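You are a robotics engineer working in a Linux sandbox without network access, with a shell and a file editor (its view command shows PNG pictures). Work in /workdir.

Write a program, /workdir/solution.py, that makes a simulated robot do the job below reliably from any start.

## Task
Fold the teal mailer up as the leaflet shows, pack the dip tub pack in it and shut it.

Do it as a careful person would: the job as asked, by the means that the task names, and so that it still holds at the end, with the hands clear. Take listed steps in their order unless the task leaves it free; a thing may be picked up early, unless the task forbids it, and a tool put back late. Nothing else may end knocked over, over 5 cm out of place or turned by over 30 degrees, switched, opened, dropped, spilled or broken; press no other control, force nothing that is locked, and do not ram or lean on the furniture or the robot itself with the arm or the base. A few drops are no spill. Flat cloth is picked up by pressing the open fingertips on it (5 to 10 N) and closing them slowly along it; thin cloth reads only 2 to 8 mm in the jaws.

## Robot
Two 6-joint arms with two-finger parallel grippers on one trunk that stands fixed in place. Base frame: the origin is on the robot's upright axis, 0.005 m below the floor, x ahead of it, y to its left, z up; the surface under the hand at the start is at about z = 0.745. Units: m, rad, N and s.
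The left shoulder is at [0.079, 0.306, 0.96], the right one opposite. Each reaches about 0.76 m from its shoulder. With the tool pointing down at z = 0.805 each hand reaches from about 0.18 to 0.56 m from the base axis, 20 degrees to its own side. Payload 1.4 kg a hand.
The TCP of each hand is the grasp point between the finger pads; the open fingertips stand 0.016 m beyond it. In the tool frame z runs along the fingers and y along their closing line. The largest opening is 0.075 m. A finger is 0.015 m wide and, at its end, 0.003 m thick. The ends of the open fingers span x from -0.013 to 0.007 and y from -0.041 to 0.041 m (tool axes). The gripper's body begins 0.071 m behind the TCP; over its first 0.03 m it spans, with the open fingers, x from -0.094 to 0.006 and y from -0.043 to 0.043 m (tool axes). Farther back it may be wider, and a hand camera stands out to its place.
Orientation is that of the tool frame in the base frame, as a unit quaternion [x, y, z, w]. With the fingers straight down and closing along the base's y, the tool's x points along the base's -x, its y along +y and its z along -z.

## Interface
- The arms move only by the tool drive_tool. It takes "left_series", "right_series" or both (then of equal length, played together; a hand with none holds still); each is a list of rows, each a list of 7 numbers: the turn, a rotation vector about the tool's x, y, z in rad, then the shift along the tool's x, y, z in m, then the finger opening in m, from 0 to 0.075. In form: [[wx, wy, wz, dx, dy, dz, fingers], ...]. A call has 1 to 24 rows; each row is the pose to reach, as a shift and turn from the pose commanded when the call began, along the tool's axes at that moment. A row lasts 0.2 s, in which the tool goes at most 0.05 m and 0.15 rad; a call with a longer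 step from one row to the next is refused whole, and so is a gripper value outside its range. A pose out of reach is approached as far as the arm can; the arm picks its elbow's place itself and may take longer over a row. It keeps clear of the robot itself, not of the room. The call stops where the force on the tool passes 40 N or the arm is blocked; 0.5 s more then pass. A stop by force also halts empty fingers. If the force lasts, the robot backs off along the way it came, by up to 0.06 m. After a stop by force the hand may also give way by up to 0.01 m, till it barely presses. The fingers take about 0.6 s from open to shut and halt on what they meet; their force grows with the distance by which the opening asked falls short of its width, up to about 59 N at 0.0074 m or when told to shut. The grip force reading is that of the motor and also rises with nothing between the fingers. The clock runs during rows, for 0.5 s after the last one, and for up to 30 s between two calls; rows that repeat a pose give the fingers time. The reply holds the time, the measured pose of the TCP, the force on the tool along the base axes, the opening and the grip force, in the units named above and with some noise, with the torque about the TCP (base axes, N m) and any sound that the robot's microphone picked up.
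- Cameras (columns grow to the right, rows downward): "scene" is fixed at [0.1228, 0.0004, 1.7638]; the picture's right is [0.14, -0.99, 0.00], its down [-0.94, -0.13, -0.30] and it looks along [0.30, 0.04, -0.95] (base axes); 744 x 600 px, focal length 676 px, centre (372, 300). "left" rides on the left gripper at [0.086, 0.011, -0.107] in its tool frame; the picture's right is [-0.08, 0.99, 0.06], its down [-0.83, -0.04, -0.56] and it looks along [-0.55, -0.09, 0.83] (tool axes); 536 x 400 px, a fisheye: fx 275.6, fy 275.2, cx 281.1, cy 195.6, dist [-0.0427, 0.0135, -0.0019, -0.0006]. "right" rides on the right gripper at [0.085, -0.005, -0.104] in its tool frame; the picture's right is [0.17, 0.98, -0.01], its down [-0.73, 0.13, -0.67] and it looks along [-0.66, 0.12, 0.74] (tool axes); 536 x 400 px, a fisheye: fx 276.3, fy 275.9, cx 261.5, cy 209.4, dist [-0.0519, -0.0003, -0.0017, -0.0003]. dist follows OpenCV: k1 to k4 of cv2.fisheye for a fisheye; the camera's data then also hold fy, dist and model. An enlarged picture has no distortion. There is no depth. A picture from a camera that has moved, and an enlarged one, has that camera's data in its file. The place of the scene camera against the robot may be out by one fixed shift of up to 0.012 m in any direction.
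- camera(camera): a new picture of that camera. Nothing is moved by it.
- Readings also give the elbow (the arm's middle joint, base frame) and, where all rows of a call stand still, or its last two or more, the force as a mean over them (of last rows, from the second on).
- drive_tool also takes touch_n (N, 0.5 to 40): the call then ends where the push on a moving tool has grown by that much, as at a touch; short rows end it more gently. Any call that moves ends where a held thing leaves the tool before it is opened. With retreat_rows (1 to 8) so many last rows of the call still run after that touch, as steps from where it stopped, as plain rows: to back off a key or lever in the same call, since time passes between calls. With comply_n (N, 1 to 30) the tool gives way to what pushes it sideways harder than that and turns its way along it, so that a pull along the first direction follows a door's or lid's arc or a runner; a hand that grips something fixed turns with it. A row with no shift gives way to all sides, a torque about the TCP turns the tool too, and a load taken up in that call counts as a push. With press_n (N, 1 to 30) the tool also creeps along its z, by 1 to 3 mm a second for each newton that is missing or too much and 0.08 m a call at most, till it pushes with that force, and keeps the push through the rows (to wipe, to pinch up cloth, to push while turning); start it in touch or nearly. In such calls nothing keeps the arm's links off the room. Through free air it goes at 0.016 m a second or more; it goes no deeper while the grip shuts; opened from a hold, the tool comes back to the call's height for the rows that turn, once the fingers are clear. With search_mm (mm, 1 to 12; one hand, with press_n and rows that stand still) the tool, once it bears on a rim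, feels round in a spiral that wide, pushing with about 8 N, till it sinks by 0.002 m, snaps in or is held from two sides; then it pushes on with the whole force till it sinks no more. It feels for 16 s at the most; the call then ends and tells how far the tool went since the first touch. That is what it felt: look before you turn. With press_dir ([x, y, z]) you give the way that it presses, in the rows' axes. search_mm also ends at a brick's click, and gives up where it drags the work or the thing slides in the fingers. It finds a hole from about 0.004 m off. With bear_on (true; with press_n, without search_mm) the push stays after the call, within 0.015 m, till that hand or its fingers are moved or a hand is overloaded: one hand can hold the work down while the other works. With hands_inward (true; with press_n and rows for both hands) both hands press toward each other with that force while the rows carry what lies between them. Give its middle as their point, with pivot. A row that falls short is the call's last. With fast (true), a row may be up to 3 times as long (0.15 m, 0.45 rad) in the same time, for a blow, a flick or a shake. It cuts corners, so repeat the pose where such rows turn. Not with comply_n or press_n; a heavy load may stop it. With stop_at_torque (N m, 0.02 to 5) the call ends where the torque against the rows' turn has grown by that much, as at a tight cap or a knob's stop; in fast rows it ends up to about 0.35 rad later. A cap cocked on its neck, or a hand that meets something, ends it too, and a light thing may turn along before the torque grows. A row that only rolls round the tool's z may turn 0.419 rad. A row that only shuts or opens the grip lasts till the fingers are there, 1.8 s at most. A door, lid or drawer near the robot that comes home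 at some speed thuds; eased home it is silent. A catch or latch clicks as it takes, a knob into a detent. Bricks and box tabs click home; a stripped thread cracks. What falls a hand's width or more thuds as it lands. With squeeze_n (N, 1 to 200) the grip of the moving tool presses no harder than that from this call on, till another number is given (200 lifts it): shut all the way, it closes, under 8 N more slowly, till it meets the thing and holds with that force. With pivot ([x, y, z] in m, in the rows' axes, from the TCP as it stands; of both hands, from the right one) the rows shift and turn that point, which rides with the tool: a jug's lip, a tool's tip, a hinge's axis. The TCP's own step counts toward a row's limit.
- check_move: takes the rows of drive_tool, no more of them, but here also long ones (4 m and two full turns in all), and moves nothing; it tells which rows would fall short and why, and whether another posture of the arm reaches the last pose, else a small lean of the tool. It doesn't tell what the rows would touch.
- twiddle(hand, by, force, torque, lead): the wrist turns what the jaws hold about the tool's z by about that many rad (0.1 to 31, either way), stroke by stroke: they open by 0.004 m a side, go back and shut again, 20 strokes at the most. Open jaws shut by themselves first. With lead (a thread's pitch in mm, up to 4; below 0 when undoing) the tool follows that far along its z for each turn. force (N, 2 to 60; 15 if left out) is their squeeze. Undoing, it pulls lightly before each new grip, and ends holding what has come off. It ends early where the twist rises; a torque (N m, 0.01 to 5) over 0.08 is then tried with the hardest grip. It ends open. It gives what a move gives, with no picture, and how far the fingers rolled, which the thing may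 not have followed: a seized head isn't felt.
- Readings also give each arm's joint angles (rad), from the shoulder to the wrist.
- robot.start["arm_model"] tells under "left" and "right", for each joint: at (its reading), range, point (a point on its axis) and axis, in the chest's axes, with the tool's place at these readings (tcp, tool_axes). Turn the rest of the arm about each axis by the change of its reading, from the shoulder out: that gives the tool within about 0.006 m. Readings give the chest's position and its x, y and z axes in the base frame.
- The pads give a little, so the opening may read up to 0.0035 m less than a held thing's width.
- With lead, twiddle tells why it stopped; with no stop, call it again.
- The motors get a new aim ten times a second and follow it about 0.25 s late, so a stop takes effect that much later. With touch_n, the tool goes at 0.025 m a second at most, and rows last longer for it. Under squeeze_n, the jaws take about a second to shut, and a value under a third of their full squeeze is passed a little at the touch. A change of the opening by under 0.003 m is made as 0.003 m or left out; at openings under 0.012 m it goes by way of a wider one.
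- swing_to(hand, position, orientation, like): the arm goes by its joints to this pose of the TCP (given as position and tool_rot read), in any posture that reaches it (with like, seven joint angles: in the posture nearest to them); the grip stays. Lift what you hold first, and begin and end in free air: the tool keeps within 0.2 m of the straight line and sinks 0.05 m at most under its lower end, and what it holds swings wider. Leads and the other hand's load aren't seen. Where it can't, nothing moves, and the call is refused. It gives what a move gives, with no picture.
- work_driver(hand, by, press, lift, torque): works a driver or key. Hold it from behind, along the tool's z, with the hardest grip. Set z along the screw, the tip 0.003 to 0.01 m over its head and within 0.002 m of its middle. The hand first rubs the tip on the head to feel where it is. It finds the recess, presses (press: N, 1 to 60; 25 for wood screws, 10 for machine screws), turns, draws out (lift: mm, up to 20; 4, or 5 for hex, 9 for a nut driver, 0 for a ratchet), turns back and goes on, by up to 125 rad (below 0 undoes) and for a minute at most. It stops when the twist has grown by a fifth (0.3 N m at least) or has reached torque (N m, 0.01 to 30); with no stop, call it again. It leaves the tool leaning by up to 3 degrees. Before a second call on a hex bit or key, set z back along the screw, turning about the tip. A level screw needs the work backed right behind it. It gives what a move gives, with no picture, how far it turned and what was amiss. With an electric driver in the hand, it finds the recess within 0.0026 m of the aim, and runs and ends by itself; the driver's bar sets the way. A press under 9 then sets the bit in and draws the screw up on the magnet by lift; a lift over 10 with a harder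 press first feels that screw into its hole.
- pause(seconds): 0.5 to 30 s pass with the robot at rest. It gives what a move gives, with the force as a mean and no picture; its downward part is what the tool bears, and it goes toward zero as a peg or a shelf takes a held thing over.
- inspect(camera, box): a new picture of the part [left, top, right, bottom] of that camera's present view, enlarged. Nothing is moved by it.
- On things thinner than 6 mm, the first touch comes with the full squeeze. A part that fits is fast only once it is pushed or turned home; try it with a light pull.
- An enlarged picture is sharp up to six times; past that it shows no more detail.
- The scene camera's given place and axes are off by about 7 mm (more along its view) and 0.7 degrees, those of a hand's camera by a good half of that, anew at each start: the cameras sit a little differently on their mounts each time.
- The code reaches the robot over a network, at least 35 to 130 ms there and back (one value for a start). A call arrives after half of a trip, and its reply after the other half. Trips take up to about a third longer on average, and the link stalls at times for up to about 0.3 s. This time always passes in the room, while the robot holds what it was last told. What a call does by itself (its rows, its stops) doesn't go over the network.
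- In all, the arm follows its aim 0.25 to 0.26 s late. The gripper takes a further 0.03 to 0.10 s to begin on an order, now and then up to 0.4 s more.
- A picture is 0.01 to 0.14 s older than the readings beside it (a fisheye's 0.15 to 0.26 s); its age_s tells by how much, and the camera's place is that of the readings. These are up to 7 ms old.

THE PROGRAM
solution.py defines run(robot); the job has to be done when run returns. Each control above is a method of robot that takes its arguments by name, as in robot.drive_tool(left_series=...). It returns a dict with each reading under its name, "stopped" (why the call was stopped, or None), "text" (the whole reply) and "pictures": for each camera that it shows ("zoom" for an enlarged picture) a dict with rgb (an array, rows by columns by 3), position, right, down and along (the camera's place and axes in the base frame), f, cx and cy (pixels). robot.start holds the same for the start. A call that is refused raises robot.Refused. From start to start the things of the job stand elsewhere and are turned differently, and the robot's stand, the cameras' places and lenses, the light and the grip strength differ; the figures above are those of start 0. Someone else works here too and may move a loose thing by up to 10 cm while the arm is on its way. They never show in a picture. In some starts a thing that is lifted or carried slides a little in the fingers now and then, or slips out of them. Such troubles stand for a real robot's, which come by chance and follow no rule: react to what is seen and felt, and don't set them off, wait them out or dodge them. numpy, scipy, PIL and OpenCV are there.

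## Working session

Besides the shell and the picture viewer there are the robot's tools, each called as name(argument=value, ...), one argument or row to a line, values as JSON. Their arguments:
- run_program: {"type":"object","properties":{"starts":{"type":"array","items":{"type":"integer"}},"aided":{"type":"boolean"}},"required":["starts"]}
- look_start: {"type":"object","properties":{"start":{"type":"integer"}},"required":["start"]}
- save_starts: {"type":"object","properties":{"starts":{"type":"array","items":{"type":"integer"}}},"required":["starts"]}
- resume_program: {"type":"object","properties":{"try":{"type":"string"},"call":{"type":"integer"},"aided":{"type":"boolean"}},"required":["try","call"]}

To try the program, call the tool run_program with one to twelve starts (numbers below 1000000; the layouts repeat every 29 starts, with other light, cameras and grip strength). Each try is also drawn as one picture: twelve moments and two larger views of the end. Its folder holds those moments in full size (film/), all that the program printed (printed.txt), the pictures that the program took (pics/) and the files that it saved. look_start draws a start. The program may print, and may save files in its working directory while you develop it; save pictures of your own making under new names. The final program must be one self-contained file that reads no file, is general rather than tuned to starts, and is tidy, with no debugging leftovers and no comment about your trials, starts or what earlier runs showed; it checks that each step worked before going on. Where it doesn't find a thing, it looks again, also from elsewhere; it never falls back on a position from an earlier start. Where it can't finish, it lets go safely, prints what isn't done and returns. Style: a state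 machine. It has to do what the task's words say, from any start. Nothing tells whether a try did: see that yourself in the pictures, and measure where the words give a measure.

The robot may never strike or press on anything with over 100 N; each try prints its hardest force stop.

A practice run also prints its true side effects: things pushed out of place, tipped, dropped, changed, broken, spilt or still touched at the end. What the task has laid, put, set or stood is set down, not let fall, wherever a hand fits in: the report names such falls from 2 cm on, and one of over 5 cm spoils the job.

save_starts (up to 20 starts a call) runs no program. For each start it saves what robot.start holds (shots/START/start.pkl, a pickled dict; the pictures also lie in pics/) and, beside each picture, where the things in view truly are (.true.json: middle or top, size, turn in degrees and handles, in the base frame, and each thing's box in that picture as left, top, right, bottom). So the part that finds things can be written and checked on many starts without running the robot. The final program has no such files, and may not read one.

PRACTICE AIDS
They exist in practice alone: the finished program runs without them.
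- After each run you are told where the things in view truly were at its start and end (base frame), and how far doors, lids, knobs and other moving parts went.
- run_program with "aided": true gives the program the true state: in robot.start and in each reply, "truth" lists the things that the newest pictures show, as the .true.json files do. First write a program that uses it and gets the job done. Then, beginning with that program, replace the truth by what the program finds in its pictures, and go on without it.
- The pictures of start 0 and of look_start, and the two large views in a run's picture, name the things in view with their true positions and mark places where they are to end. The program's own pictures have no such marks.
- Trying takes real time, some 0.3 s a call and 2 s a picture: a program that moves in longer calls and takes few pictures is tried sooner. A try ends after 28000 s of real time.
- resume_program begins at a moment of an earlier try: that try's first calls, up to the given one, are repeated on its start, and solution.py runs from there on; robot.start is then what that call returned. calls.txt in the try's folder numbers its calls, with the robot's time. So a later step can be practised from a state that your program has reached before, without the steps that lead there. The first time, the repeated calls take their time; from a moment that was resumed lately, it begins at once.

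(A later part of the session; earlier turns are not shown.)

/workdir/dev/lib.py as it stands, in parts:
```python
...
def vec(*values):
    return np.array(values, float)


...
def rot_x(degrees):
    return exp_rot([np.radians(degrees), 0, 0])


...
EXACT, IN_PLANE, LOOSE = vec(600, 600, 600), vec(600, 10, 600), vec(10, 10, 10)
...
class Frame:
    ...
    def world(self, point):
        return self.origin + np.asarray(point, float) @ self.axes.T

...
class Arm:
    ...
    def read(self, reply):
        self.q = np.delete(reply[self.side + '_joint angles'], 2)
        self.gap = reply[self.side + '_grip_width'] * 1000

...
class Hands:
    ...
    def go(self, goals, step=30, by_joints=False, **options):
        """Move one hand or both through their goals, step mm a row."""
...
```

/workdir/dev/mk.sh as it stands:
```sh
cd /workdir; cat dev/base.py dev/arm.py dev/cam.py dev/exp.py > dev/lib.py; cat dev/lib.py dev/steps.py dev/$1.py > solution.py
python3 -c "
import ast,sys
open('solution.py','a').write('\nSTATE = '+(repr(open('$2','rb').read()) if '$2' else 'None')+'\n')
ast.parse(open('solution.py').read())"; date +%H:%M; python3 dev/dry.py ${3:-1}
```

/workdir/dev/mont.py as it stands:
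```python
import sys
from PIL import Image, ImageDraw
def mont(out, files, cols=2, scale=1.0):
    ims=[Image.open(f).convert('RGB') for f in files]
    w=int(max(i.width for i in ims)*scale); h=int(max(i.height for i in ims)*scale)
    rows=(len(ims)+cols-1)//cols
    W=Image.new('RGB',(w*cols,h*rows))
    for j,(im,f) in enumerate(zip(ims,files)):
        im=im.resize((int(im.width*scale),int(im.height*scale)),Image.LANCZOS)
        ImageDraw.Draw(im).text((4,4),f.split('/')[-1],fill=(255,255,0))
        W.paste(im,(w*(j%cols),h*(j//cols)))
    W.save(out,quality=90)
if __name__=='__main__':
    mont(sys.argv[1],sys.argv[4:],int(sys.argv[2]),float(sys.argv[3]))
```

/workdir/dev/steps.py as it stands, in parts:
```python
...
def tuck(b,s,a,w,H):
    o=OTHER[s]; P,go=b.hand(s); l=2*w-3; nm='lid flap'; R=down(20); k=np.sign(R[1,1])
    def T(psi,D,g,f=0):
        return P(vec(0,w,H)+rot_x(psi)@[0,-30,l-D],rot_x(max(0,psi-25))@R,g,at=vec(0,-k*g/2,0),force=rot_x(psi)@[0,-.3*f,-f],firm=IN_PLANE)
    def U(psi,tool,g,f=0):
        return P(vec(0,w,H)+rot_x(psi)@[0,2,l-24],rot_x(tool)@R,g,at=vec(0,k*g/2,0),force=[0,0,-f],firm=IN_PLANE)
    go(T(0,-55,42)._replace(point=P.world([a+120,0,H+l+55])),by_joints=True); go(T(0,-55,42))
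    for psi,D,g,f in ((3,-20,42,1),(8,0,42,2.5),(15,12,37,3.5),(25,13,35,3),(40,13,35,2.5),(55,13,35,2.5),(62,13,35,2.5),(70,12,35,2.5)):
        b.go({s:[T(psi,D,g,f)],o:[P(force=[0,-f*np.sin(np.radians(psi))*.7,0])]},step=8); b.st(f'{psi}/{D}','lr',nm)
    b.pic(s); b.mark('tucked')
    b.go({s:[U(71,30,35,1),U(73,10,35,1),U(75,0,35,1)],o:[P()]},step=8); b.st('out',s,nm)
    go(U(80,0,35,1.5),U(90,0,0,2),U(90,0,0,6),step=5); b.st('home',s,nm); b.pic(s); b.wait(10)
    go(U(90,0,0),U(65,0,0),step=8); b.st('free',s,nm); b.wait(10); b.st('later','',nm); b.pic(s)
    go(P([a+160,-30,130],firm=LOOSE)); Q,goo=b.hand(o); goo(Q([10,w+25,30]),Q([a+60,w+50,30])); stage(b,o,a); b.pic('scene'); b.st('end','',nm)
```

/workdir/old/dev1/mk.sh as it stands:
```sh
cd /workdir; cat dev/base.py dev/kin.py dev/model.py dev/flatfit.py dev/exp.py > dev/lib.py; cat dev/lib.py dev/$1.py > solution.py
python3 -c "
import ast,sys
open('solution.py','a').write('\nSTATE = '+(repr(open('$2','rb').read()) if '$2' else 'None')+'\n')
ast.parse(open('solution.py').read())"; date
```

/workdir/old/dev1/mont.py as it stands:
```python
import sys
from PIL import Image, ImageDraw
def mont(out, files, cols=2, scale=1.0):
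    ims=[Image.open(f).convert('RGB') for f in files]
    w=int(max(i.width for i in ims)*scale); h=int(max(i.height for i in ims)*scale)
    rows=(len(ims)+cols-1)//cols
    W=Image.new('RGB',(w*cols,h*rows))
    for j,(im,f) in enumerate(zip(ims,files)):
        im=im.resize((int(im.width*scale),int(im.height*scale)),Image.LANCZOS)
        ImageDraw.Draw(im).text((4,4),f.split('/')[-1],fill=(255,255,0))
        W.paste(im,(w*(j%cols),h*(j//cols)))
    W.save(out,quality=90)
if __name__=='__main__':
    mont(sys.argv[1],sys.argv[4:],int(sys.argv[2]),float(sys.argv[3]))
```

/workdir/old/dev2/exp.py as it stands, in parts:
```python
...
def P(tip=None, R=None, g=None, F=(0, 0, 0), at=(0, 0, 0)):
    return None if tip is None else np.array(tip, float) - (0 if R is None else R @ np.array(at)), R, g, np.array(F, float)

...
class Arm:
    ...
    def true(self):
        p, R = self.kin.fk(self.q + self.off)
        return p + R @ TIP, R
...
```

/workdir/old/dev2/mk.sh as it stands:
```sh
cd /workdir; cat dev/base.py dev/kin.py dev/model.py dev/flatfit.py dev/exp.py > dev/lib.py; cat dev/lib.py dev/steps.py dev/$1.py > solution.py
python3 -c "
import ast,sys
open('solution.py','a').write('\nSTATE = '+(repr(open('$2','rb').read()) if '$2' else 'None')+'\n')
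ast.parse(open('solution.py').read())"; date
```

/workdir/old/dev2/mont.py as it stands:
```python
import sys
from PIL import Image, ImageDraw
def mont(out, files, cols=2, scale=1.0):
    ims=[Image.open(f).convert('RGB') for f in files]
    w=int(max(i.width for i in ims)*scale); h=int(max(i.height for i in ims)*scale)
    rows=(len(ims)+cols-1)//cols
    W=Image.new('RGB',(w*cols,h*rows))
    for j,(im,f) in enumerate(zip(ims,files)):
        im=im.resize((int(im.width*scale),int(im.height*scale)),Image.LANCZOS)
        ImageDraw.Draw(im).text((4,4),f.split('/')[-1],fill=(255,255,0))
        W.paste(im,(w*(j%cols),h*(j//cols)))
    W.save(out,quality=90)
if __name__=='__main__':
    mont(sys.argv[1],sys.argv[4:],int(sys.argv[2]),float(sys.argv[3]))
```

```bash
cd /workdir && python3 - <<'E'
s=open('/workdir/dev/steps.py').read()
s=s.replace('''    def T(psi,D,g,f=0):
        return P(vec(0,w,H)+rot_x(psi)@[0,-30,l-D],''','''    def T(psi,phi,g,f=0,up=0):
        return P(vec(0,w,H)+rot_x(psi)@(vec(0,0,l+up)+rot_x(phi)@[0,1.5,29]),''')
s=s.replace("go(T(0,-55,42)._replace(point=P.world([a+120,0,H+l+55])),by_joints=True); go(T(0,-55,42))","go(T(0,56,40)._replace(point=P.world([a+120,0,H+l+55])),by_joints=True); go(T(0,56,40,up=35))")
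s=s.replace("((3,-20,42,1),(8,0,42,2.5),(15,12,37,3.5),(25,13,35,3),(40,13,35,2.5),(55,13,35,2.5),(62,13,35,2.5),(70,12,35,2.5))","((0,60,40,1),(4,88,40,2.5),(12,108,36,3.5),(25,113,33,3),(40,113,33,2.5),(55,113,33,2.5),(62,113,33,2.5),(70,112,33,2.5))").replace("U(71,30,35,1),U(73,10,35,1),U(75,0,35,1)","U(71,30,33,1),U(73,10,33,1),U(75,0,33,1)").replace("[0,-.3*f,-f],firm=IN_PLANE","[0,-.2*f,-f],firm=IN_PLANE")
open('/workdir/dev/steps.py','w').write(s)
E
sh dev/mk.sh e20 runs/076_start1/mark_stop.pkl
```

```text
12:04
dry ok
```

resume_program(
  try="076_start1",
  call=414,
  aided=true,
)

```text
start 1: the program ran to its end; ended at 656 s after 38 calls; force stops 0; side effects: none; picture: runs/079_start1/film.png
truly, at the start (base frame, m): teal mailer middle [0.304, 0.076, 0.737], turned -93.0 degrees; dip tub pack middle [0.604, -0.197, 0.756], turned 151.0 degrees; teal mailer inside top [0.308, 0.076, 0.738], turned -93.0 degrees; teal mailer left outer wall middle [0.311, 0.199, 0.737], turned to -0.0 degrees (shut 90.0, open 0.0); teal mailer left front ear middle [0.234, 0.195, 0.737], turned to -0.0 degrees (shut 90.0, open 0.0); teal mailer left wall top middle [0.313, 0.229, 0.737], turned to 0.0 degrees (shut 90.0, open 0.0); teal mailer left back ear middle [0.387, 0.187, 0.737], turned to 0.0 degrees (shut 90.0, open 0.0); teal mailer left inner wall middle [0.314, 0.259, 0.737], turned to 0.0 degrees (shut 90.0, open 0.0); teal mailer front wall middle [0.227, 0.08, 0.737], turned to -0.0 degrees (shut 90.0, open 0.0); teal mailer back wall middle [0.382, 0.072, 0.737], turned to -0.0 degrees (shut 90.0, open 0.0); teal mailer left lid wing middle [0.465, 0.171, 0.737], turned to 0.0 degrees (shut 90.0, open 0.0); teal mailer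 lid middle [0.459, 0.068, 0.737], turned to -0.0 degrees (shut 90.0, open 0.0); teal mailer right outer wall middle [0.298, -0.047, 0.737], turned to -0.0 degrees (shut 90.0, open 0.0); teal mailer right front ear middle [0.221, -0.035, 0.737], turned to -0.0 degrees (shut 90.0, open 0.0); teal mailer right back ear middle [0.375, -0.043, 0.737], turned to 0.0 degrees (shut 90.0, open 0.0); teal mailer right wall top middle [0.296, -0.077, 0.737], turned to 0.0 degrees (shut 90.0, open 0.0)
truly, at the end (base frame, m): teal mailer middle [0.407, -0.001, 0.737], turned -91.0 degrees; teal mailer left wall top middle [0.408, 0.092, 0.792], turned to 79.7 degrees (shut 90.0, open 0.0); teal mailer right wall top middle [0.406, -0.094, 0.792], turned to 79.8 degrees (shut 90.0, open 0.0); teal mailer left outer wall middle [0.408, 0.095, 0.764], turned to 89.6 degrees (shut 90.0, open 0.0); teal mailer left inner wall middle [0.408, 0.088, 0.766], turned to 99.4 degrees (shut 90.0, open 0.0); teal mailer right outer wall middle [0.406, -0.097, 0.764], turned to 89.6 degrees (shut 90.0, open 0.0); teal mailer left lid wing middle [0.409, 0.082, 0.77], turned to 96.4 degrees (shut 90.0, open 0.0); teal mailer right inner wall middle [0.406, -0.09, 0.766], turned to 99.3 degrees (shut 90.0, open 0.0); teal mailer lid middle [0.407, -0.001, 0.789], turned to 91.5 degrees (shut 90.0, open 0.0); teal mailer front wall middle [0.355, 0.0, 0.764], turned to 89.3 degrees (shut 90.0, open 0.0); teal mailer tuck flap middle [0.358, 0.0, 0.763], turned to 88.0 degrees (shut 90.0, open 0.0); teal mailer back wall middle [0.457, -0.001, 0.764], turned to 91.0 degrees (shut 90.0, open 0.0); mailer leaflet middle [0.758, 0.163, 0.868], turned -94.0 degrees
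truly, parts that move: teal mailer left outer wall turns from 90 (shut) to 0 (open) degrees: -0 at the start, -0 to 89.6 on the way, 89.6 at the end; teal mailer left front ear turns from 90 (shut) to 0 (open) degrees: -0 at the start, -0 to -0 on the way, -0 at the end; teal mailer left wall top turns from 90 (shut) to 0 (open) degrees: 0 at the start, 0 to 79.7 on the way, 79.7 at the end; teal mailer left back ear turns from 90 (shut) to 0 (open) degrees: 0 at the start, 0 to 0 on the way, 0 at the end; teal mailer left inner wall turns from 90 (shut) to 0 (open) degrees: 0 at the start, 0 to 99.4 on the way, 99.4 at the end; teal mailer front wall turns from 90 (shut) to 0 (open) degrees: -0 at the start, -0 to 91 on the way, 89.3 at the end; teal mailer back wall turns from 90 (shut) to 0 (open) degrees: -0 at the start, -0 to 91.4 on the way, 91 at the end; teal mailer left lid wing turns from 90 (shut) to 0 (open) degrees: 0 at the start, 0 to 96.5 on the way, 96.4 at the end
0/60 l[1 68 27] e[1 0 -3] F[1 0 1] r[3 23 169] e[3 -4 0] F[0 0 -1] g39.8 m[0 0 0]-90 lid=1 flap=70 
4/88 l[1 66 27] e[1 -2 -3] F[0 0 1] r[2 9 154] e[2 -6 0] F[0 0 -2] g39.9 m[0 0 0]-90 lid=6 flap=89 
12/108 l[1 67 28] e[1 -1 -2] F[0 -1 1] r[2 0 139] e[2 -5 1] F[-1 1 -5] g36.9 m[0 0 0]-90 B=91 lid=12 flap=105 
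25/113 l[2 64 27] e[2 -4 -3] F[-1 0 0] r[2 -11 127] e[2 0 4] F[-1 1 -4] g31.4 m[0 0 0]-90 lid=22 flap=114 
40/113 l[2 63 25] e[2 -5 -5] F[0 -1 0] r[2 -26 109] e[2 1 4] F[-1 2 -5] g31.6 m[-1 1 0]-90 lid=36 flap=114 
55/113 l[1 66 28] e[1 -2 -2] F[0 -1 0] r[1 -36 87] e[1 2 4] F[-1 2 -3] g31.6 m[-1 4 0]-90 lid=53 flap=113 
62/113 l[1 67 27] e[1 -1 -3] F[0 -1 0] r[2 -38 74] e[2 3 3] F[-1 2 -2] g31.8 m[-2 5 0]-90 lid=60 flap=112 
70/112 l[0 67 27] e[0 -1 -3] F[0 -2 0] r[2 -41 61] e[2 2 2] F[0 1 0] g31.7 m[-2 6 0]-90 lid=69 flap=110 
MARK tucked 435 t=620
out r[-5 -8 83] e[-5 13 8] F[0 -1 -2] g34.3 m[-5 10 0]-90 lid=68 flap=104 
home r[-2 -32 54] e[-2 -8 -2] F[1 1 -5] m[-4 12 0]-90 F=89 lid=92 flap=88 
free r[0 -17 86] e[0 -1 -2] F[0 0 1] m[-4 11 0]-90 lid=92 flap=88 
later m[-4 11 0]-90 lid=92 flap=88 
end m[-4 10 0]-91 lid=92 flap=88
```

```bash
cd /workdir
mkdir -p old/dev3 && cp dev/*.py dev/mk.sh old/dev3/; python3 -c "
from PIL import Image
im=Image.open('runs/079_start1/film.png').crop((0,600,1280,1000)); im.convert('RGB').save('view/a.jpg')"
```

```text
(no output)
```

View /workdir/view/a.jpg

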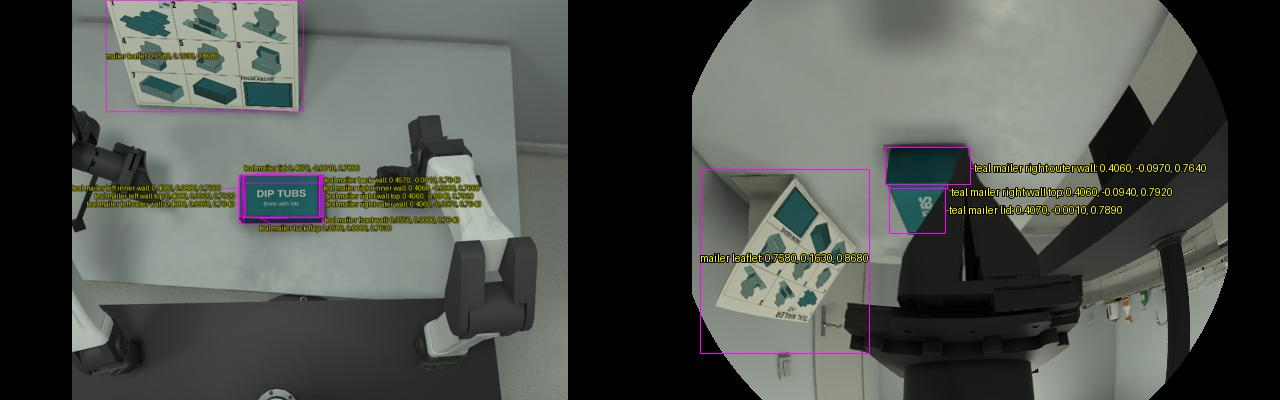

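```bash
cd /workdir && cat old/dev2/t1.py old/dev2/t2.py old/dev2/t3.py; ls runs | tr '\n' ' '
```

```text
import sys; sys.path.insert(0,'dev')
from lib import *
APEX=np.array([.006,.0015,.0155])
def find_tip(cam, tip, root):
    """Pixel of the end of the dark finger that runs from root to about tip."""
    along = unit(tip - root); across = np.array([-along[1], along[0]])
    s, t = np.mgrid[-45:30:0.25, -40:40:0.25]
    grid = (tip + s[..., None] * along + t[..., None] * across).astype(np.float32)
    im = cv2.remap(cv2.GaussianBlur(cam.rgb[..., 1].astype(np.float32), (0, 0), 0.6), grid[..., 0], grid[..., 1], cv2.INTER_CUBIC)
    dark = np.percentile(im[:40], 10)
    level = dark + 0.35 * (np.percentile(im[-100:], 20) - dark)
    for _ in range(2):
        lab = cv2.connectedComponents((im < level).astype(np.uint8))[1]
        mask = lab == np.bincount(lab[:40].ravel(), minlength=2)[1:].argmax() + 1
        end = mask & (s > s[mask].max() - 2.5)
        near = (np.hypot(s - s[end].mean(), t - t[end].mean()) < 6) & ~mask
        level = dark + 0.45 * (np.median(im[near]) - dark)
    return grid[end].mean(0), end.sum() / 16
out=[]
for n in range(29):
    s=pickle.load(open(f'shots/{n}/start.pkl','rb'))
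    for side in SIDES:
        cam=Cam(s['pictures'][side]); p=np.array(s[side+'_position']); R=Rot.from_quat(s[side+'_tool_rot']).as_matrix()
        X=np.array([APEX*[1,sg,1]+[0,sg*.0375,0] for sg in (-1,1)])
        f=[find_tip(cam,cam.project(p+R@x),cam.project(p+R@(x+[-.004,.002*np.sign(x[1]),-.012]))) for x in X]
        uv=np.array([a for a,_ in f])
        r=least_squares(lambda d:(cam.project(p+(X+d)@R.T)-uv).ravel(),np.zeros(3))
        out.append([n,*r.x*1000,np.abs(r.fun).max(),f[0][1],f[1][1]])
out=np.array(out); ok=(out[:,5:].max(1)<16)&(out[:,4]<2)
print(out[~ok].round(1)); print(ok.sum(),out[ok].mean(0).round(2),out[ok].std(0).round(2)); print(out[2:4].round(1))
import sys; sys.path.insert(0,'dev')
from lib import *
exec(open('dev/t1.py').read().split('out=[]')[0])
APEX=np.array([.0052,.0015,.0152])
res={}
for n in (1,24,11):
    D=pickle.load(open(f'runs/027_start{n}/log.pkl','rb')); T={t['name'].replace('teal mailer ',''):t for t in D['start']['truth']}
    m=T['teal mailer']; c=np.array(m['centre'])
    d=np.array(T['right wall top']['centre'])-T['left wall top']['centre']; Rm=rotv([0,0,np.arctan2(d[1],d[0])])
    L,W=m['size'][:2]; H=(np.linalg.norm(d)-L-RIM)/2
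    for side in SIDES:
        k=Kin(D['start'],side); E=[e for e in D['log'] if e['side']==side]; ds=[]
        for e in E:
            cam=Cam(e['pic']); q=np.array(e['r'][side+'_joint angles'])[Kin.USED]
            p=np.array(e['r'][side+'_position']); R=Rot.from_quat(e['r'][side+'_tool_rot']).as_matrix()
            X=np.array([APEX*[1,sg,1]+[0,sg*.0375,0] for sg in (-1,1)])
            uv=np.array([find_tip(cam,cam.project(p+R@x),cam.project(p+R@(x+[-.004,.002*np.sign(x[1]),-.012])))[0] for x in X])
            ds.append(least_squares(lambda d:(cam.project(p+(X+d)@R.T)-uv).ravel(),np.zeros(3)).x)
            e.update(cam=cam,q=q,p=p,R=R)
        dm=np.median(ds,0); print(n,side,(L,W,round(H,4)),dm*1000,np.median(np.abs(ds-dm),0)*1000)
        out=[]; off=np.zeros(6)
        for it in range(2):
          out=[]
          for e in E:
            cam=Cam(e['pic']); p,R=e['p'],e['R']; cp,cR=R.T@(cam.p-p)-dm,R.T@cam.R
            q=k.ik(p,R,e['q'],0)[0]
            p1,R1=k.fk(q+off); cam.p,cam.R=p1+R1@cp,R1@cR
            Rf,tf,_,cnt,med=fit_flat(cam,Rm,c,(L,W,H),reaches=(30,20,10,5,3)[it*2:])
            A=Rm@Rf.T; pt,Rt=c+A@(p1-tf),A@R1
            qt=k.ik(pt,Rt,q,-.2)[0]
            out.append(np.r_[q,qt-q,cnt,med,pt-p])
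          out=np.array(out); off=np.median(out[:,6:12],0)
        res[n,side]=(k,out)
        print('  off',(off*1000).round(0),'sd',(out[:,6:12].std(0)*1000).round(1),'n',out[:,12].min(),'med',np.sort(out[:,13])[[8,-2,-1]].round(2),'dp',(out[:,14:].mean(0)*1000).round(1),(out[:,14:].std(0)*1000).round(1))
pickle.dump(res,open('view/cal.pkl','wb'))
import sys; sys.path.insert(0,'dev')
from lib import *
res=pickle.load(open('view/cal.pkl','rb'))
def grav(k,q):
    p,R,pts,ax=k.frames(q)
    ms=[(1.3,(pts[1]+pts[2])/2*.4+.6*pts[2],2),(1.0,(pts[2]+pts[3])/2,3),(.45,pts[4],4),(.4,pts[5],5),(.7,p+R@[-.035,0,-.1],6)]
    return np.array([sum(ax[i]@np.cross(x-pts[i],[0,0,-9.81*m]) for m,x,n in ms if i<n) for i in range(6)])
for key,(k,out) in res.items():
    line=f'{key} '
    for mode in ('const','grav','back','all'):
        A=[];y=[]
        for i,o in enumerate(out):
            q=o[:6]; p,R,J=k.jac(q); pt,Rt=k.fk(q+o[6:12]); g=grav(k,q)
            way=np.sign(q-out[i-1][:6])*(i>0)
            B=[np.eye(6)*.03]
            if mode in('grav','all'): B.append(np.diag(g*[0,.002,.002,.008,.008,.008]))
            if mode in('back','all'): B.append(np.diag(np.where(np.abs(g)>.05,np.sign(g),-way))*.003)
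            M=np.hstack([J@np.hstack(B),np.vstack([np.eye(3)*.0007,np.zeros((3,3))])])
            w=1/np.array([.001]*3+[.005]*3)
            A.append(M*w[:,None]); y.append(np.r_[pt-p,logR(Rt@R.T)]*w)
        A=np.array(A);y=np.array(y); errs=[]
        for i in range(len(A)):
            m=np.arange(len(A))!=i; a=A[m].reshape(-1,A.shape[2]); x=np.linalg.solve(a.T@a+np.eye(a.shape[1]),a.T@y[m].ravel())
            errs.append(A[i]@x-y[i])
        errs=np.array(errs); line+=f'{mode} {fmt(np.sqrt((errs[:,:3]**2).mean(0)))} r{5*np.sqrt((errs[:,3:]**2).mean()):.1f} | '
    print(line); print('    ',fmt(x[7:12]),fmt(x[12:18]), fmt(np.linalg.norm(errs[:,:3],axis=1)))
003_start0 004_start3 005_start1 006_start1 006_start23 006_start3 007_start1 008_start1 008_start34 009_start1 010_start1 011_start1 012_start1 013_start1 014_start1 015_start1 016_start1 017_start1 018_start1 019_start1 020_start1 021_start1 022_start1 023_start1 024_start1 025_start1 026_start1 027_start1 027_start11 027_start24 028_start1 028_start11 028_start24 029_start1 030_start1 031_start1 032_start1 033_start1 034_start1 035_start1 036_start1 037_start1 038_start1 039_start1 040_start1 041_start1 042_start1 043_start1 044_start1 045_start1 046_start1 047_start1 048_start1 049_start1 050_start1 051_start1 052_start1 053_start1 054_start1 055_start1 056_start1 057_start1 058_start1 059_start1 060_start1 061_start1 062_start1 063_start1 064_start1 065_start1 066_start1 067_start1 068_start1 069_start1 070_start1 071_start1 072_start1 073_start1 074_start1 075_start1 076_start1 077_start1 078_start1 079_start1 
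```

```bash
cd /workdir && cat dev/ortho.py; ls view; python3 - <<'E'
import pickle,glob
for f in sorted(glob.glob('runs/*/log.pkl')):
    try: L=pickle.load(open(f,'rb'))
    except Exception as e: continue
    if isinstance(L,list) and L and isinstance(L[0],dict) and 'cam' in L[0]: print(f[5:-8],''.join(x['cam'][0] for x in L),end='; ')
E
```

```text
import sys,json,glob; sys.path.insert(0,'dev')
from lib import *
tiles=[]
for n in range(29):
    s=pickle.load(open(f'shots/{n}/start.pkl','rb')); cam=Cam(s['pictures']['scene'])
    r=0.0045
    xs=np.arange(0.95,0.05,-r); ys=np.arange(0.62,-0.58,-r)
    G=np.stack(np.meshgrid(xs,ys,indexing='ij')+(np.full((len(xs),len(ys)),0.74),),-1) if isinstance(np.meshgrid(xs,ys),tuple) else None
    uv=cam.project(G).astype(np.float32)
    im=cv2.remap(cv2.GaussianBlur(cam.rgb,(0,0),0.8),uv[...,0],uv[...,1],cv2.INTER_LINEAR)
    px=lambda x,y:(int((0.62-y)/r),int((0.95-x)/r))
    cv2.drawMarker(im,px(0.38,0),(255,255,0),0,10)
    for y in (-.3,.3): cv2.circle(im,px(.06,y),int(.5/r),(255,128,0),1)
    cv2.putText(im,str(n),(3,16),0,0.55,(255,255,0),2)
    tiles.append(im)
tiles.append(tiles[0]*0)
cv2.imwrite('view/a.jpg',np.vstack([np.hstack(tiles[i:i+6]) for i in range(0,30,6)])[...,::-1])
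a.jpg
all0.jpg
all1.jpg
all2.jpg
cal.pkl
005_start1 sslslslslslslslsrsrsrsrsrsrsrs; 006_start1 ssssrrrrrrrrrrrr; 006_start23 ssss; 006_start3 ssss; 007_start1 slrrrlrlrls; 010_start1 rrlrlrls; 011_start1 rrrrrr; 012_start1 srrrrs; 015_start1 ss; 016_start1 s; 019_start1 rrrrrrrr; 021_start1 rrrr; 022_start1 rrrrrr; 023_start1 r; 024_start1 rrs; 025_start1 s; 037_start1 ss; 040_start1 ssss; 041_start1 slss; 042_start1 ss; 043_start1 ssrs; 045_start1 srs; 046_start1 srs; 050_start1 s; 052_start1 s; 057_start1 l; 060_start1 llll; 065_start1 llllllll; 068_start1 rrs; 069_start1 rrs; 075_start1 rl; 076_start1 lrs; 077_start1 rs; 078_start1 rrrs; 079_start1 rrrs; 
```

```bash
cd /workdir && sed "s#sys.path.insert(0,'dev')#sys.path.insert(0,'old/dev2')#" dev/ortho.py > /tmp/o.py && python3 /tmp/o.py && cp view/a.jpg view/layouts.jpg; sed "s#sys.path.insert(0,'dev')#sys.path.insert(0,'old/dev2')#" old/dev2/t3.py > /tmp/t3.py && python3 /tmp/t3.py
```

```text
(1, 'left') const [1.2 1.4 1.0] r6.9 | grav [1.0 1.2 1.0] r6.8 | back [1.3 1.1 1.1] r4.6 | all [0.9 1.0 1.0] r4.9 | 
     [0.2 0.9 1.6 -0.0 0.0] [0.7 -0.0 0.0 -0.0 1.0 1.9] [2.1 1.0 0.5 1.3 1.4 1.5 3.1 1.9 1.2 1.8 0.7 2.1 0.4 1.8 1.7 2.1]
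(1, 'right') const [1.0 1.2 1.7] r6.2 | grav [1.1 1.0 1.5] r5.8 | back [0.9 1.0 1.7] r5.5 | all [0.9 0.7 1.5] r5.0 | 
     [0.4 1.2 1.2 -0.4 0.0] [0.9 -0.0 0.0 -0.1 0.9 0.2] [1.3 1.3 1.9 1.1 1.1 1.4 1.0 1.9 1.5 1.3 5.0 2.3 0.8 2.1 1.4 0.8]
(24, 'left') const [1.1 1.3 1.0] r5.8 | grav [0.9 1.3 0.9] r5.5 | back [1.1 1.0 0.9] r4.1 | all [0.9 1.0 0.9] r4.1 | 
     [-0.2 -0.0 0.7 0.5 0.0] [0.8 0.0 -0.0 0.1 0.9 1.6] [0.4 1.9 1.1 1.9 2.3 1.5 1.4 1.0 1.4 0.8 2.0 0.7 1.4 1.4 2.8 1.8]
(24, 'right') const [1.0 1.7 1.5] r6.2 | grav [1.1 1.6 1.4] r5.4 | back [1.2 1.1 1.5] r5.7 | all [1.3 1.0 1.4] r4.8 | 
     [-0.1 -1.4 1.4 -0.6 0.1] [0.9 0.0 -0.0 0.0 0.9 0.9] [2.7 2.6 1.8 2.2 0.4 1.1 2.8 1.9 1.1 1.1 4.3 0.8 1.2 2.9 2.1 1.7]
(11, 'left') const [1.5 2.5 1.0] r6.3 | grav [1.0 2.5 1.0] r6.5 | back [1.4 2.5 1.1] r4.6 | all [1.2 2.5 1.0] r4.8 | 
     [-0.1 1.2 1.0 -1.0 0.0] [1.3 0.0 -0.1 0.4 0.8 1.6] [3.3 2.3 2.3 2.2 4.3 2.0 3.0 5.0 3.6 1.5 1.7 1.2 3.2 2.0 1.9 4.2]
(11, 'right') const [1.7 1.9 0.9] r5.6 | grav [1.7 2.0 0.9] r5.5 | back [1.3 2.0 0.9] r5.5 | all [1.4 1.9 0.9] r5.2 | 
     [-0.3 0.5 1.2 -0.3 -0.1] [0.9 0.1 -0.1 0.1 0.5 1.0] [3.6 2.4 0.8 4.5 2.7 1.3 3.0 2.4 2.6 2.1 1.6 2.5 1.8 1.0 2.5 2.7]
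```

View /workdir/view/layouts.jpg

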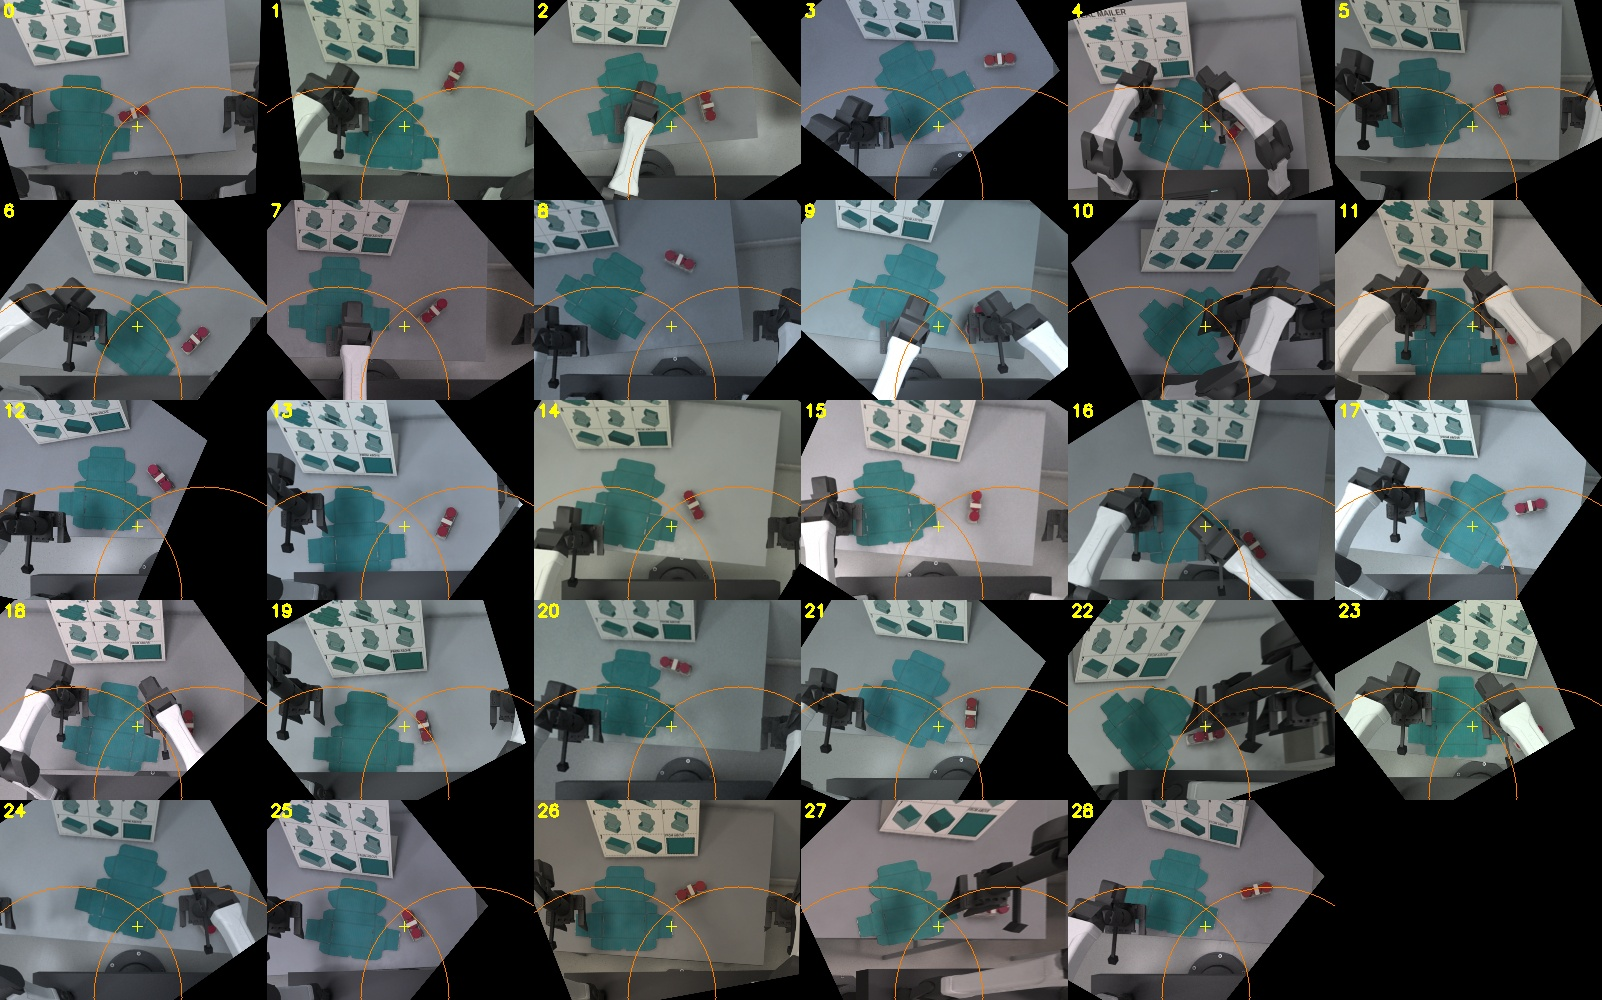

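```bash
cd /workdir && ls runs/065_start1/pics/*.png runs/043_start1/pics/*.png runs/041_start1/pics/*.png runs/069_start1/pics/*.png| tr '\n' ' '; python3 dev/mont.py view/a.jpg 3 0.8 $(ls runs/065_start1/pics/*zoom.png | head -2) $(ls runs/043_start1/pics/*zoom.png | head -1) runs/041_start1/pics/*left.png $(ls runs/069_start1/pics/*right.png) 
```

```text
runs/041_start1/pics/000_left.png runs/041_start1/pics/000_right.png runs/041_start1/pics/000_scene.png runs/041_start1/pics/040_scene.png runs/041_start1/pics/046_left.png runs/041_start1/pics/064_zoom.png runs/041_start1/pics/072_zoom.png runs/043_start1/pics/097_scene.png runs/043_start1/pics/149_zoom.png runs/043_start1/pics/152_right.png runs/043_start1/pics/160_zoom.png runs/065_start1/pics/255_left.png runs/065_start1/pics/256_zoom.png runs/065_start1/pics/257_left.png runs/065_start1/pics/258_zoom.png runs/065_start1/pics/261_left.png runs/065_start1/pics/262_zoom.png runs/065_start1/pics/263_left.png runs/065_start1/pics/264_zoom.png runs/069_start1/pics/324_right.png runs/069_start1/pics/332_right.png runs/069_start1/pics/342_scene.png 
```

View /workdir/view/a.jpg

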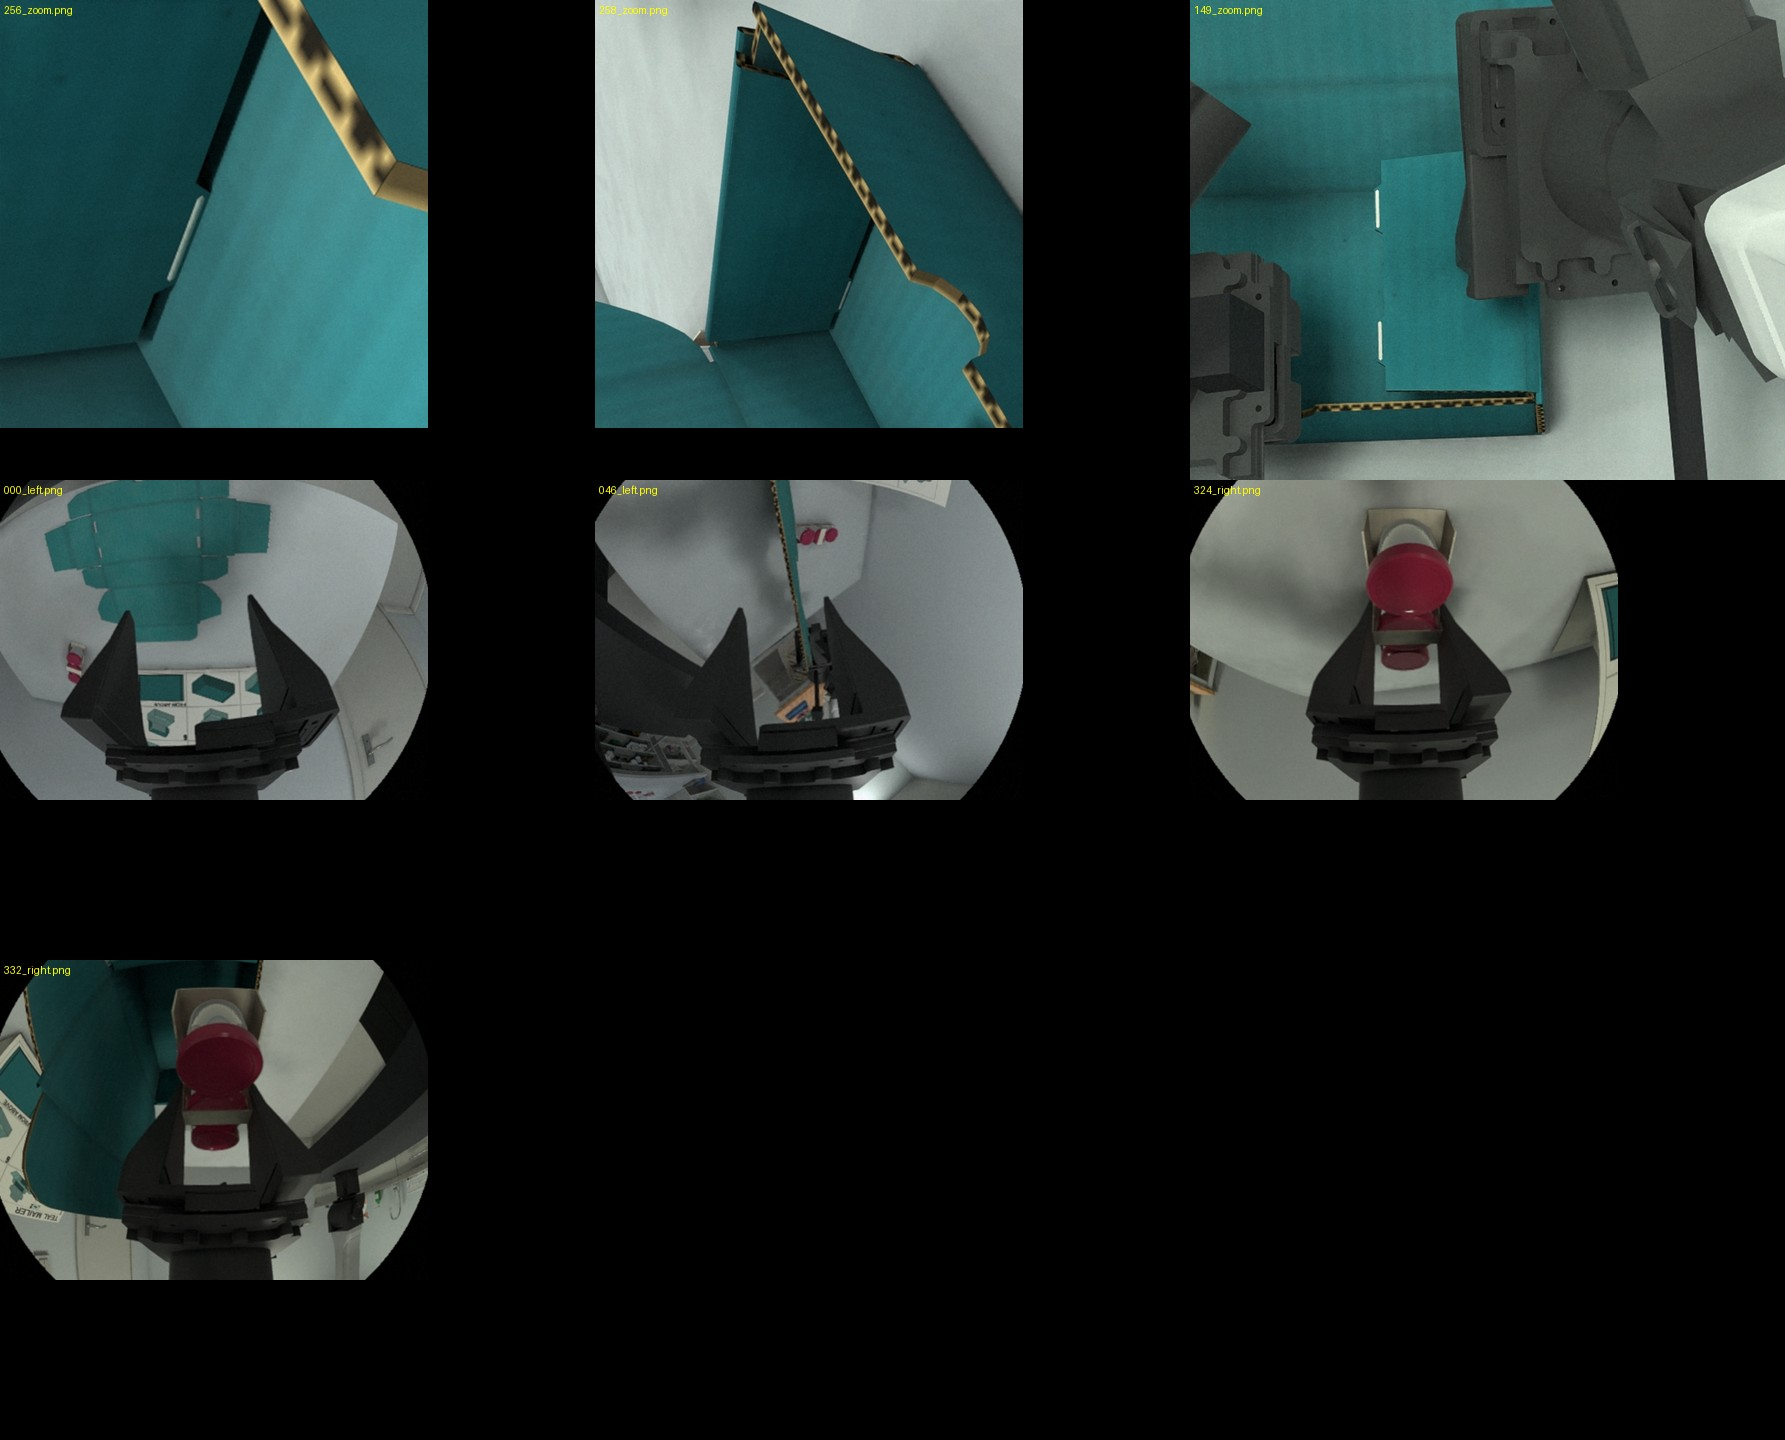

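```bash
cd /workdir && python3 - <<'E'
import pickle,json,glob,numpy as np
f=lambda v,n=0:' '.join(f'{x:.{n}f}' for x in v)
for n in range(29):
    s=pickle.load(open(f'shots/{n}/start.pkl','rb')); T={}
    for g in glob.glob(f'shots/{n}/pics/*.true.json'):
        T.update({t['name']:t for t in json.load(open(g))['things']})
    m=T['teal mailer']; p=T.get('dip tub pack'); l=T.get('mailer leaflet')
    c=lambda t: f(np.array(t['centre'][:2])*1000)+f" {t['yaw']:.0f}" if t else '-'
    print(n,'m',c(m),'p',c(p),'l',c(l),'L',f(np.array(s['left_position'])*100),'|',f(np.delete(s['left_joint angles'],2),1),'R',f(np.array(s['right_position'])*100),'|',f(np.delete(s['right_joint angles'],2),1))
print(p,l,s['arm_model']['left']['range'])
E
grep -h "truly\|mailer" runs/008_start34/printed.txt | head -2; ls runs/008_start34/pics | head
```

```text
0 m 331 260 -92 p 430 19 107 l - L 32 39 101 | -0.3 0.2 1.5 1.4 1.6 -0.3 R 32 -35 95 | -0.2 0.1 1.8 1.2 1.6 -0.1
1 m 304 76 -93 p 604 -197 151 l - L 29 16 101 | 0.5 0.2 1.6 1.4 1.6 0.5 R 26 -46 100 | -0.6 0.1 1.6 1.4 1.6 -0.6
2 m 432 155 -77 p 464 -153 -166 l - L 34 20 95 | 0.3 0.3 1.7 1.2 1.6 0.3 R 36 -47 95 | -0.5 0.4 1.4 1.3 1.6 -0.5
3 m 477 74 -62 p 674 -263 -84 l - L 30 16 100 | 0.5 0.2 1.6 1.4 1.6 0.5 R 26 -47 100 | -0.6 0.1 1.6 1.4 1.6 -0.6
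4 m 312 120 -111 p 367 -157 137 l - L 34 21 94 | 0.3 0.2 1.7 1.2 1.6 0.3 R 33 -7 94 | 0.6 0.5 1.4 1.3 1.6 0.6
5 m 400 217 -83 p 483 -127 15 l - L 31 25 101 | 0.2 0.1 1.6 1.4 1.6 0.2 R 30 -39 96 | -0.3 0.1 1.8 1.2 1.6 -0.3
6 m 303 27 -128 p 323 -253 135 l - L 26 7 99 | 0.7 0.2 1.5 1.4 1.6 0.7 R 24 -49 100 | -0.7 0.1 1.7 1.4 1.6 -0.7
7 m 432 291 -91 p 461 -124 -47 l - L 27 29 98 | 0.0 -0.1 1.9 1.3 1.6 0.0 R 31 -37 95 | -0.2 0.1 1.8 1.2 1.6 -0.2
8 m 461 311 -121 p 664 -42 66 l - L 25 31 100 | -0.0 -0.1 1.9 1.4 1.6 -0.0 R 31 -37 96 | -0.2 0.1 1.8 1.2 1.6 -0.2
9 m 472 154 -110 p 412 -168 -23 l - L 28 18 101 | 0.4 0.1 1.7 1.4 1.6 0.4 R 31 -11 95 | 0.6 0.3 1.6 1.3 1.6 0.6
10 m 326 118 -134 p 486 -241 -45 l - L 29 16 100 | 0.5 0.1 1.6 1.4 1.6 0.5 R 27 -7 102 | 0.7 0.2 1.4 1.5 1.6 0.7
11 m 269 107 -89 p 363 -185 174 l - L 30 14 96 | 0.5 0.2 1.7 1.3 1.6 0.5 R 32 -10 94 | 0.6 0.4 1.6 1.2 1.6 0.6
12 m 465 180 -93 p 579 -75 39 l - L 31 25 97 | 0.2 0.1 1.8 1.3 1.6 0.2 R 29 -41 95 | -0.4 0.1 1.8 1.2 1.6 -0.4
13 m 278 224 -87 p 384 -180 -25 l - L 29 28 100 | 0.1 -0.0 1.7 1.4 1.6 0.1 R 39 -41 94 | -0.3 0.5 1.4 1.3 1.6 -0.3
14 m 411 212 -101 p 480 -90 27 l - L 28 28 95 | 0.1 -0.0 1.9 1.2 1.6 0.1 R 30 -39 95 | -0.3 0.1 1.8 1.2 1.6 -0.3
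15 m 414 236 -84 p 466 -148 -6 l - L 32 33 100 | -0.1 0.1 1.6 1.4 1.6 -0.1 R 30 -39 95 | -0.3 0.1 1.8 1.2 1.6 -0.3
16 m 349 105 -85 p 306 -215 -145 l - L 35 19 94 | 0.3 0.3 1.6 1.2 1.6 0.3 R 26 -6 98 | 0.8 0.3 1.5 1.4 1.6 0.7
17 m 347 68 -120 p 461 -249 102 l - L 36 17 95 | 0.4 0.4 1.5 1.3 1.6 0.4 R 32 -53 95 | -0.7 0.4 1.4 1.3 1.6 -0.6
18 m 307 122 -98 p 388 -218 -179 l - L 37 21 95 | 0.3 0.4 1.5 1.3 1.6 0.3 R 31 -12 100 | 0.5 0.3 1.4 1.4 1.6 0.5
19 m 268 188 -94 p 369 -80 14 l - L 33 30 96 | 0.0 0.1 1.8 1.2 1.6 0.0 R 31 -37 95 | -0.2 0.1 1.8 1.2 1.6 -0.2
20 m 470 197 -97 p 666 -25 73 l - L 32 23 98 | 0.2 0.2 1.6 1.3 1.6 0.2 R 30 -40 99 | -0.3 0.1 1.7 1.4 1.6 -0.3
21 m 449 167 -114 p 448 -139 -4 l - L 36 27 95 | 0.1 0.3 1.6 1.2 1.6 0.1 R 36 -47 95 | -0.4 0.4 1.4 1.3 1.6 -0.4
22 m 342 318 -140 p 330 29 -80 l - L 26 30 99 | 0.0 -0.1 1.9 1.4 1.6 0.0 R 27 3 95 | 0.9 0.6 1.2 1.4 1.6 0.9
23 m 355 74 -90 p 336 -248 127 l - L 36 17 95 | 0.4 0.4 1.5 1.3 1.6 0.4 R 31 -12 97 | 0.6 0.3 1.5 1.3 1.6 0.5
24 m 440 63 -103 p 388 -281 33 l - L 34 51 95 | -0.6 0.4 1.4 1.3 1.6 -0.6 R 35 -18 95 | 0.3 0.3 1.6 1.2 1.6 0.3
25 m 336 212 -98 p 371 -57 -155 l - L 28 35 99 | -0.2 -0.0 1.8 1.3 1.6 -0.2 R 40 -41 94 | -0.3 0.5 1.4 1.3 1.6 -0.3
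26 m 378 218 -92 p 520 -86 -66 l - L 32 34 95 | -0.1 0.1 1.8 1.2 1.6 -0.2 R 30 -39 95 | -0.3 0.1 1.8 1.2 1.6 -0.3
27 m 402 172 -79 p 427 -145 -92 l - L 33 22 95 | 0.2 0.2 1.7 1.2 1.6 0.2 R 37 -46 95 | -0.4 0.4 1.4 1.3 1.6 -0.4
28 m 450 156 -103 p 528 -228 104 l - L 33 23 95 | 0.2 0.2 1.8 1.2 1.6 0.2 R 28 -43 97 | -0.5 0.1 1.8 1.3 1.6 -0.5
{'name': 'dip tub pack', 'centre': [0.528, -0.228, 0.757], 'size': [0.135, 0.047, 0.04], 'yaw': 104.0, 'tilt': 0, 'foot_top_z': [0.737, 0.778], 'box': [39, 220, 89, 269]} None [[-2.58309, 3.01942], [-1.53589, 2.05949], [0.0, 0.0], [0.03491, 3.05433], [-1.53589, 1.53589], [0.03491, 3.10669], [-2.05949, 2.05949]]
000_left.json
000_left.png
000_right.json
000_right.png
000_scene.json
000_scene.png
```

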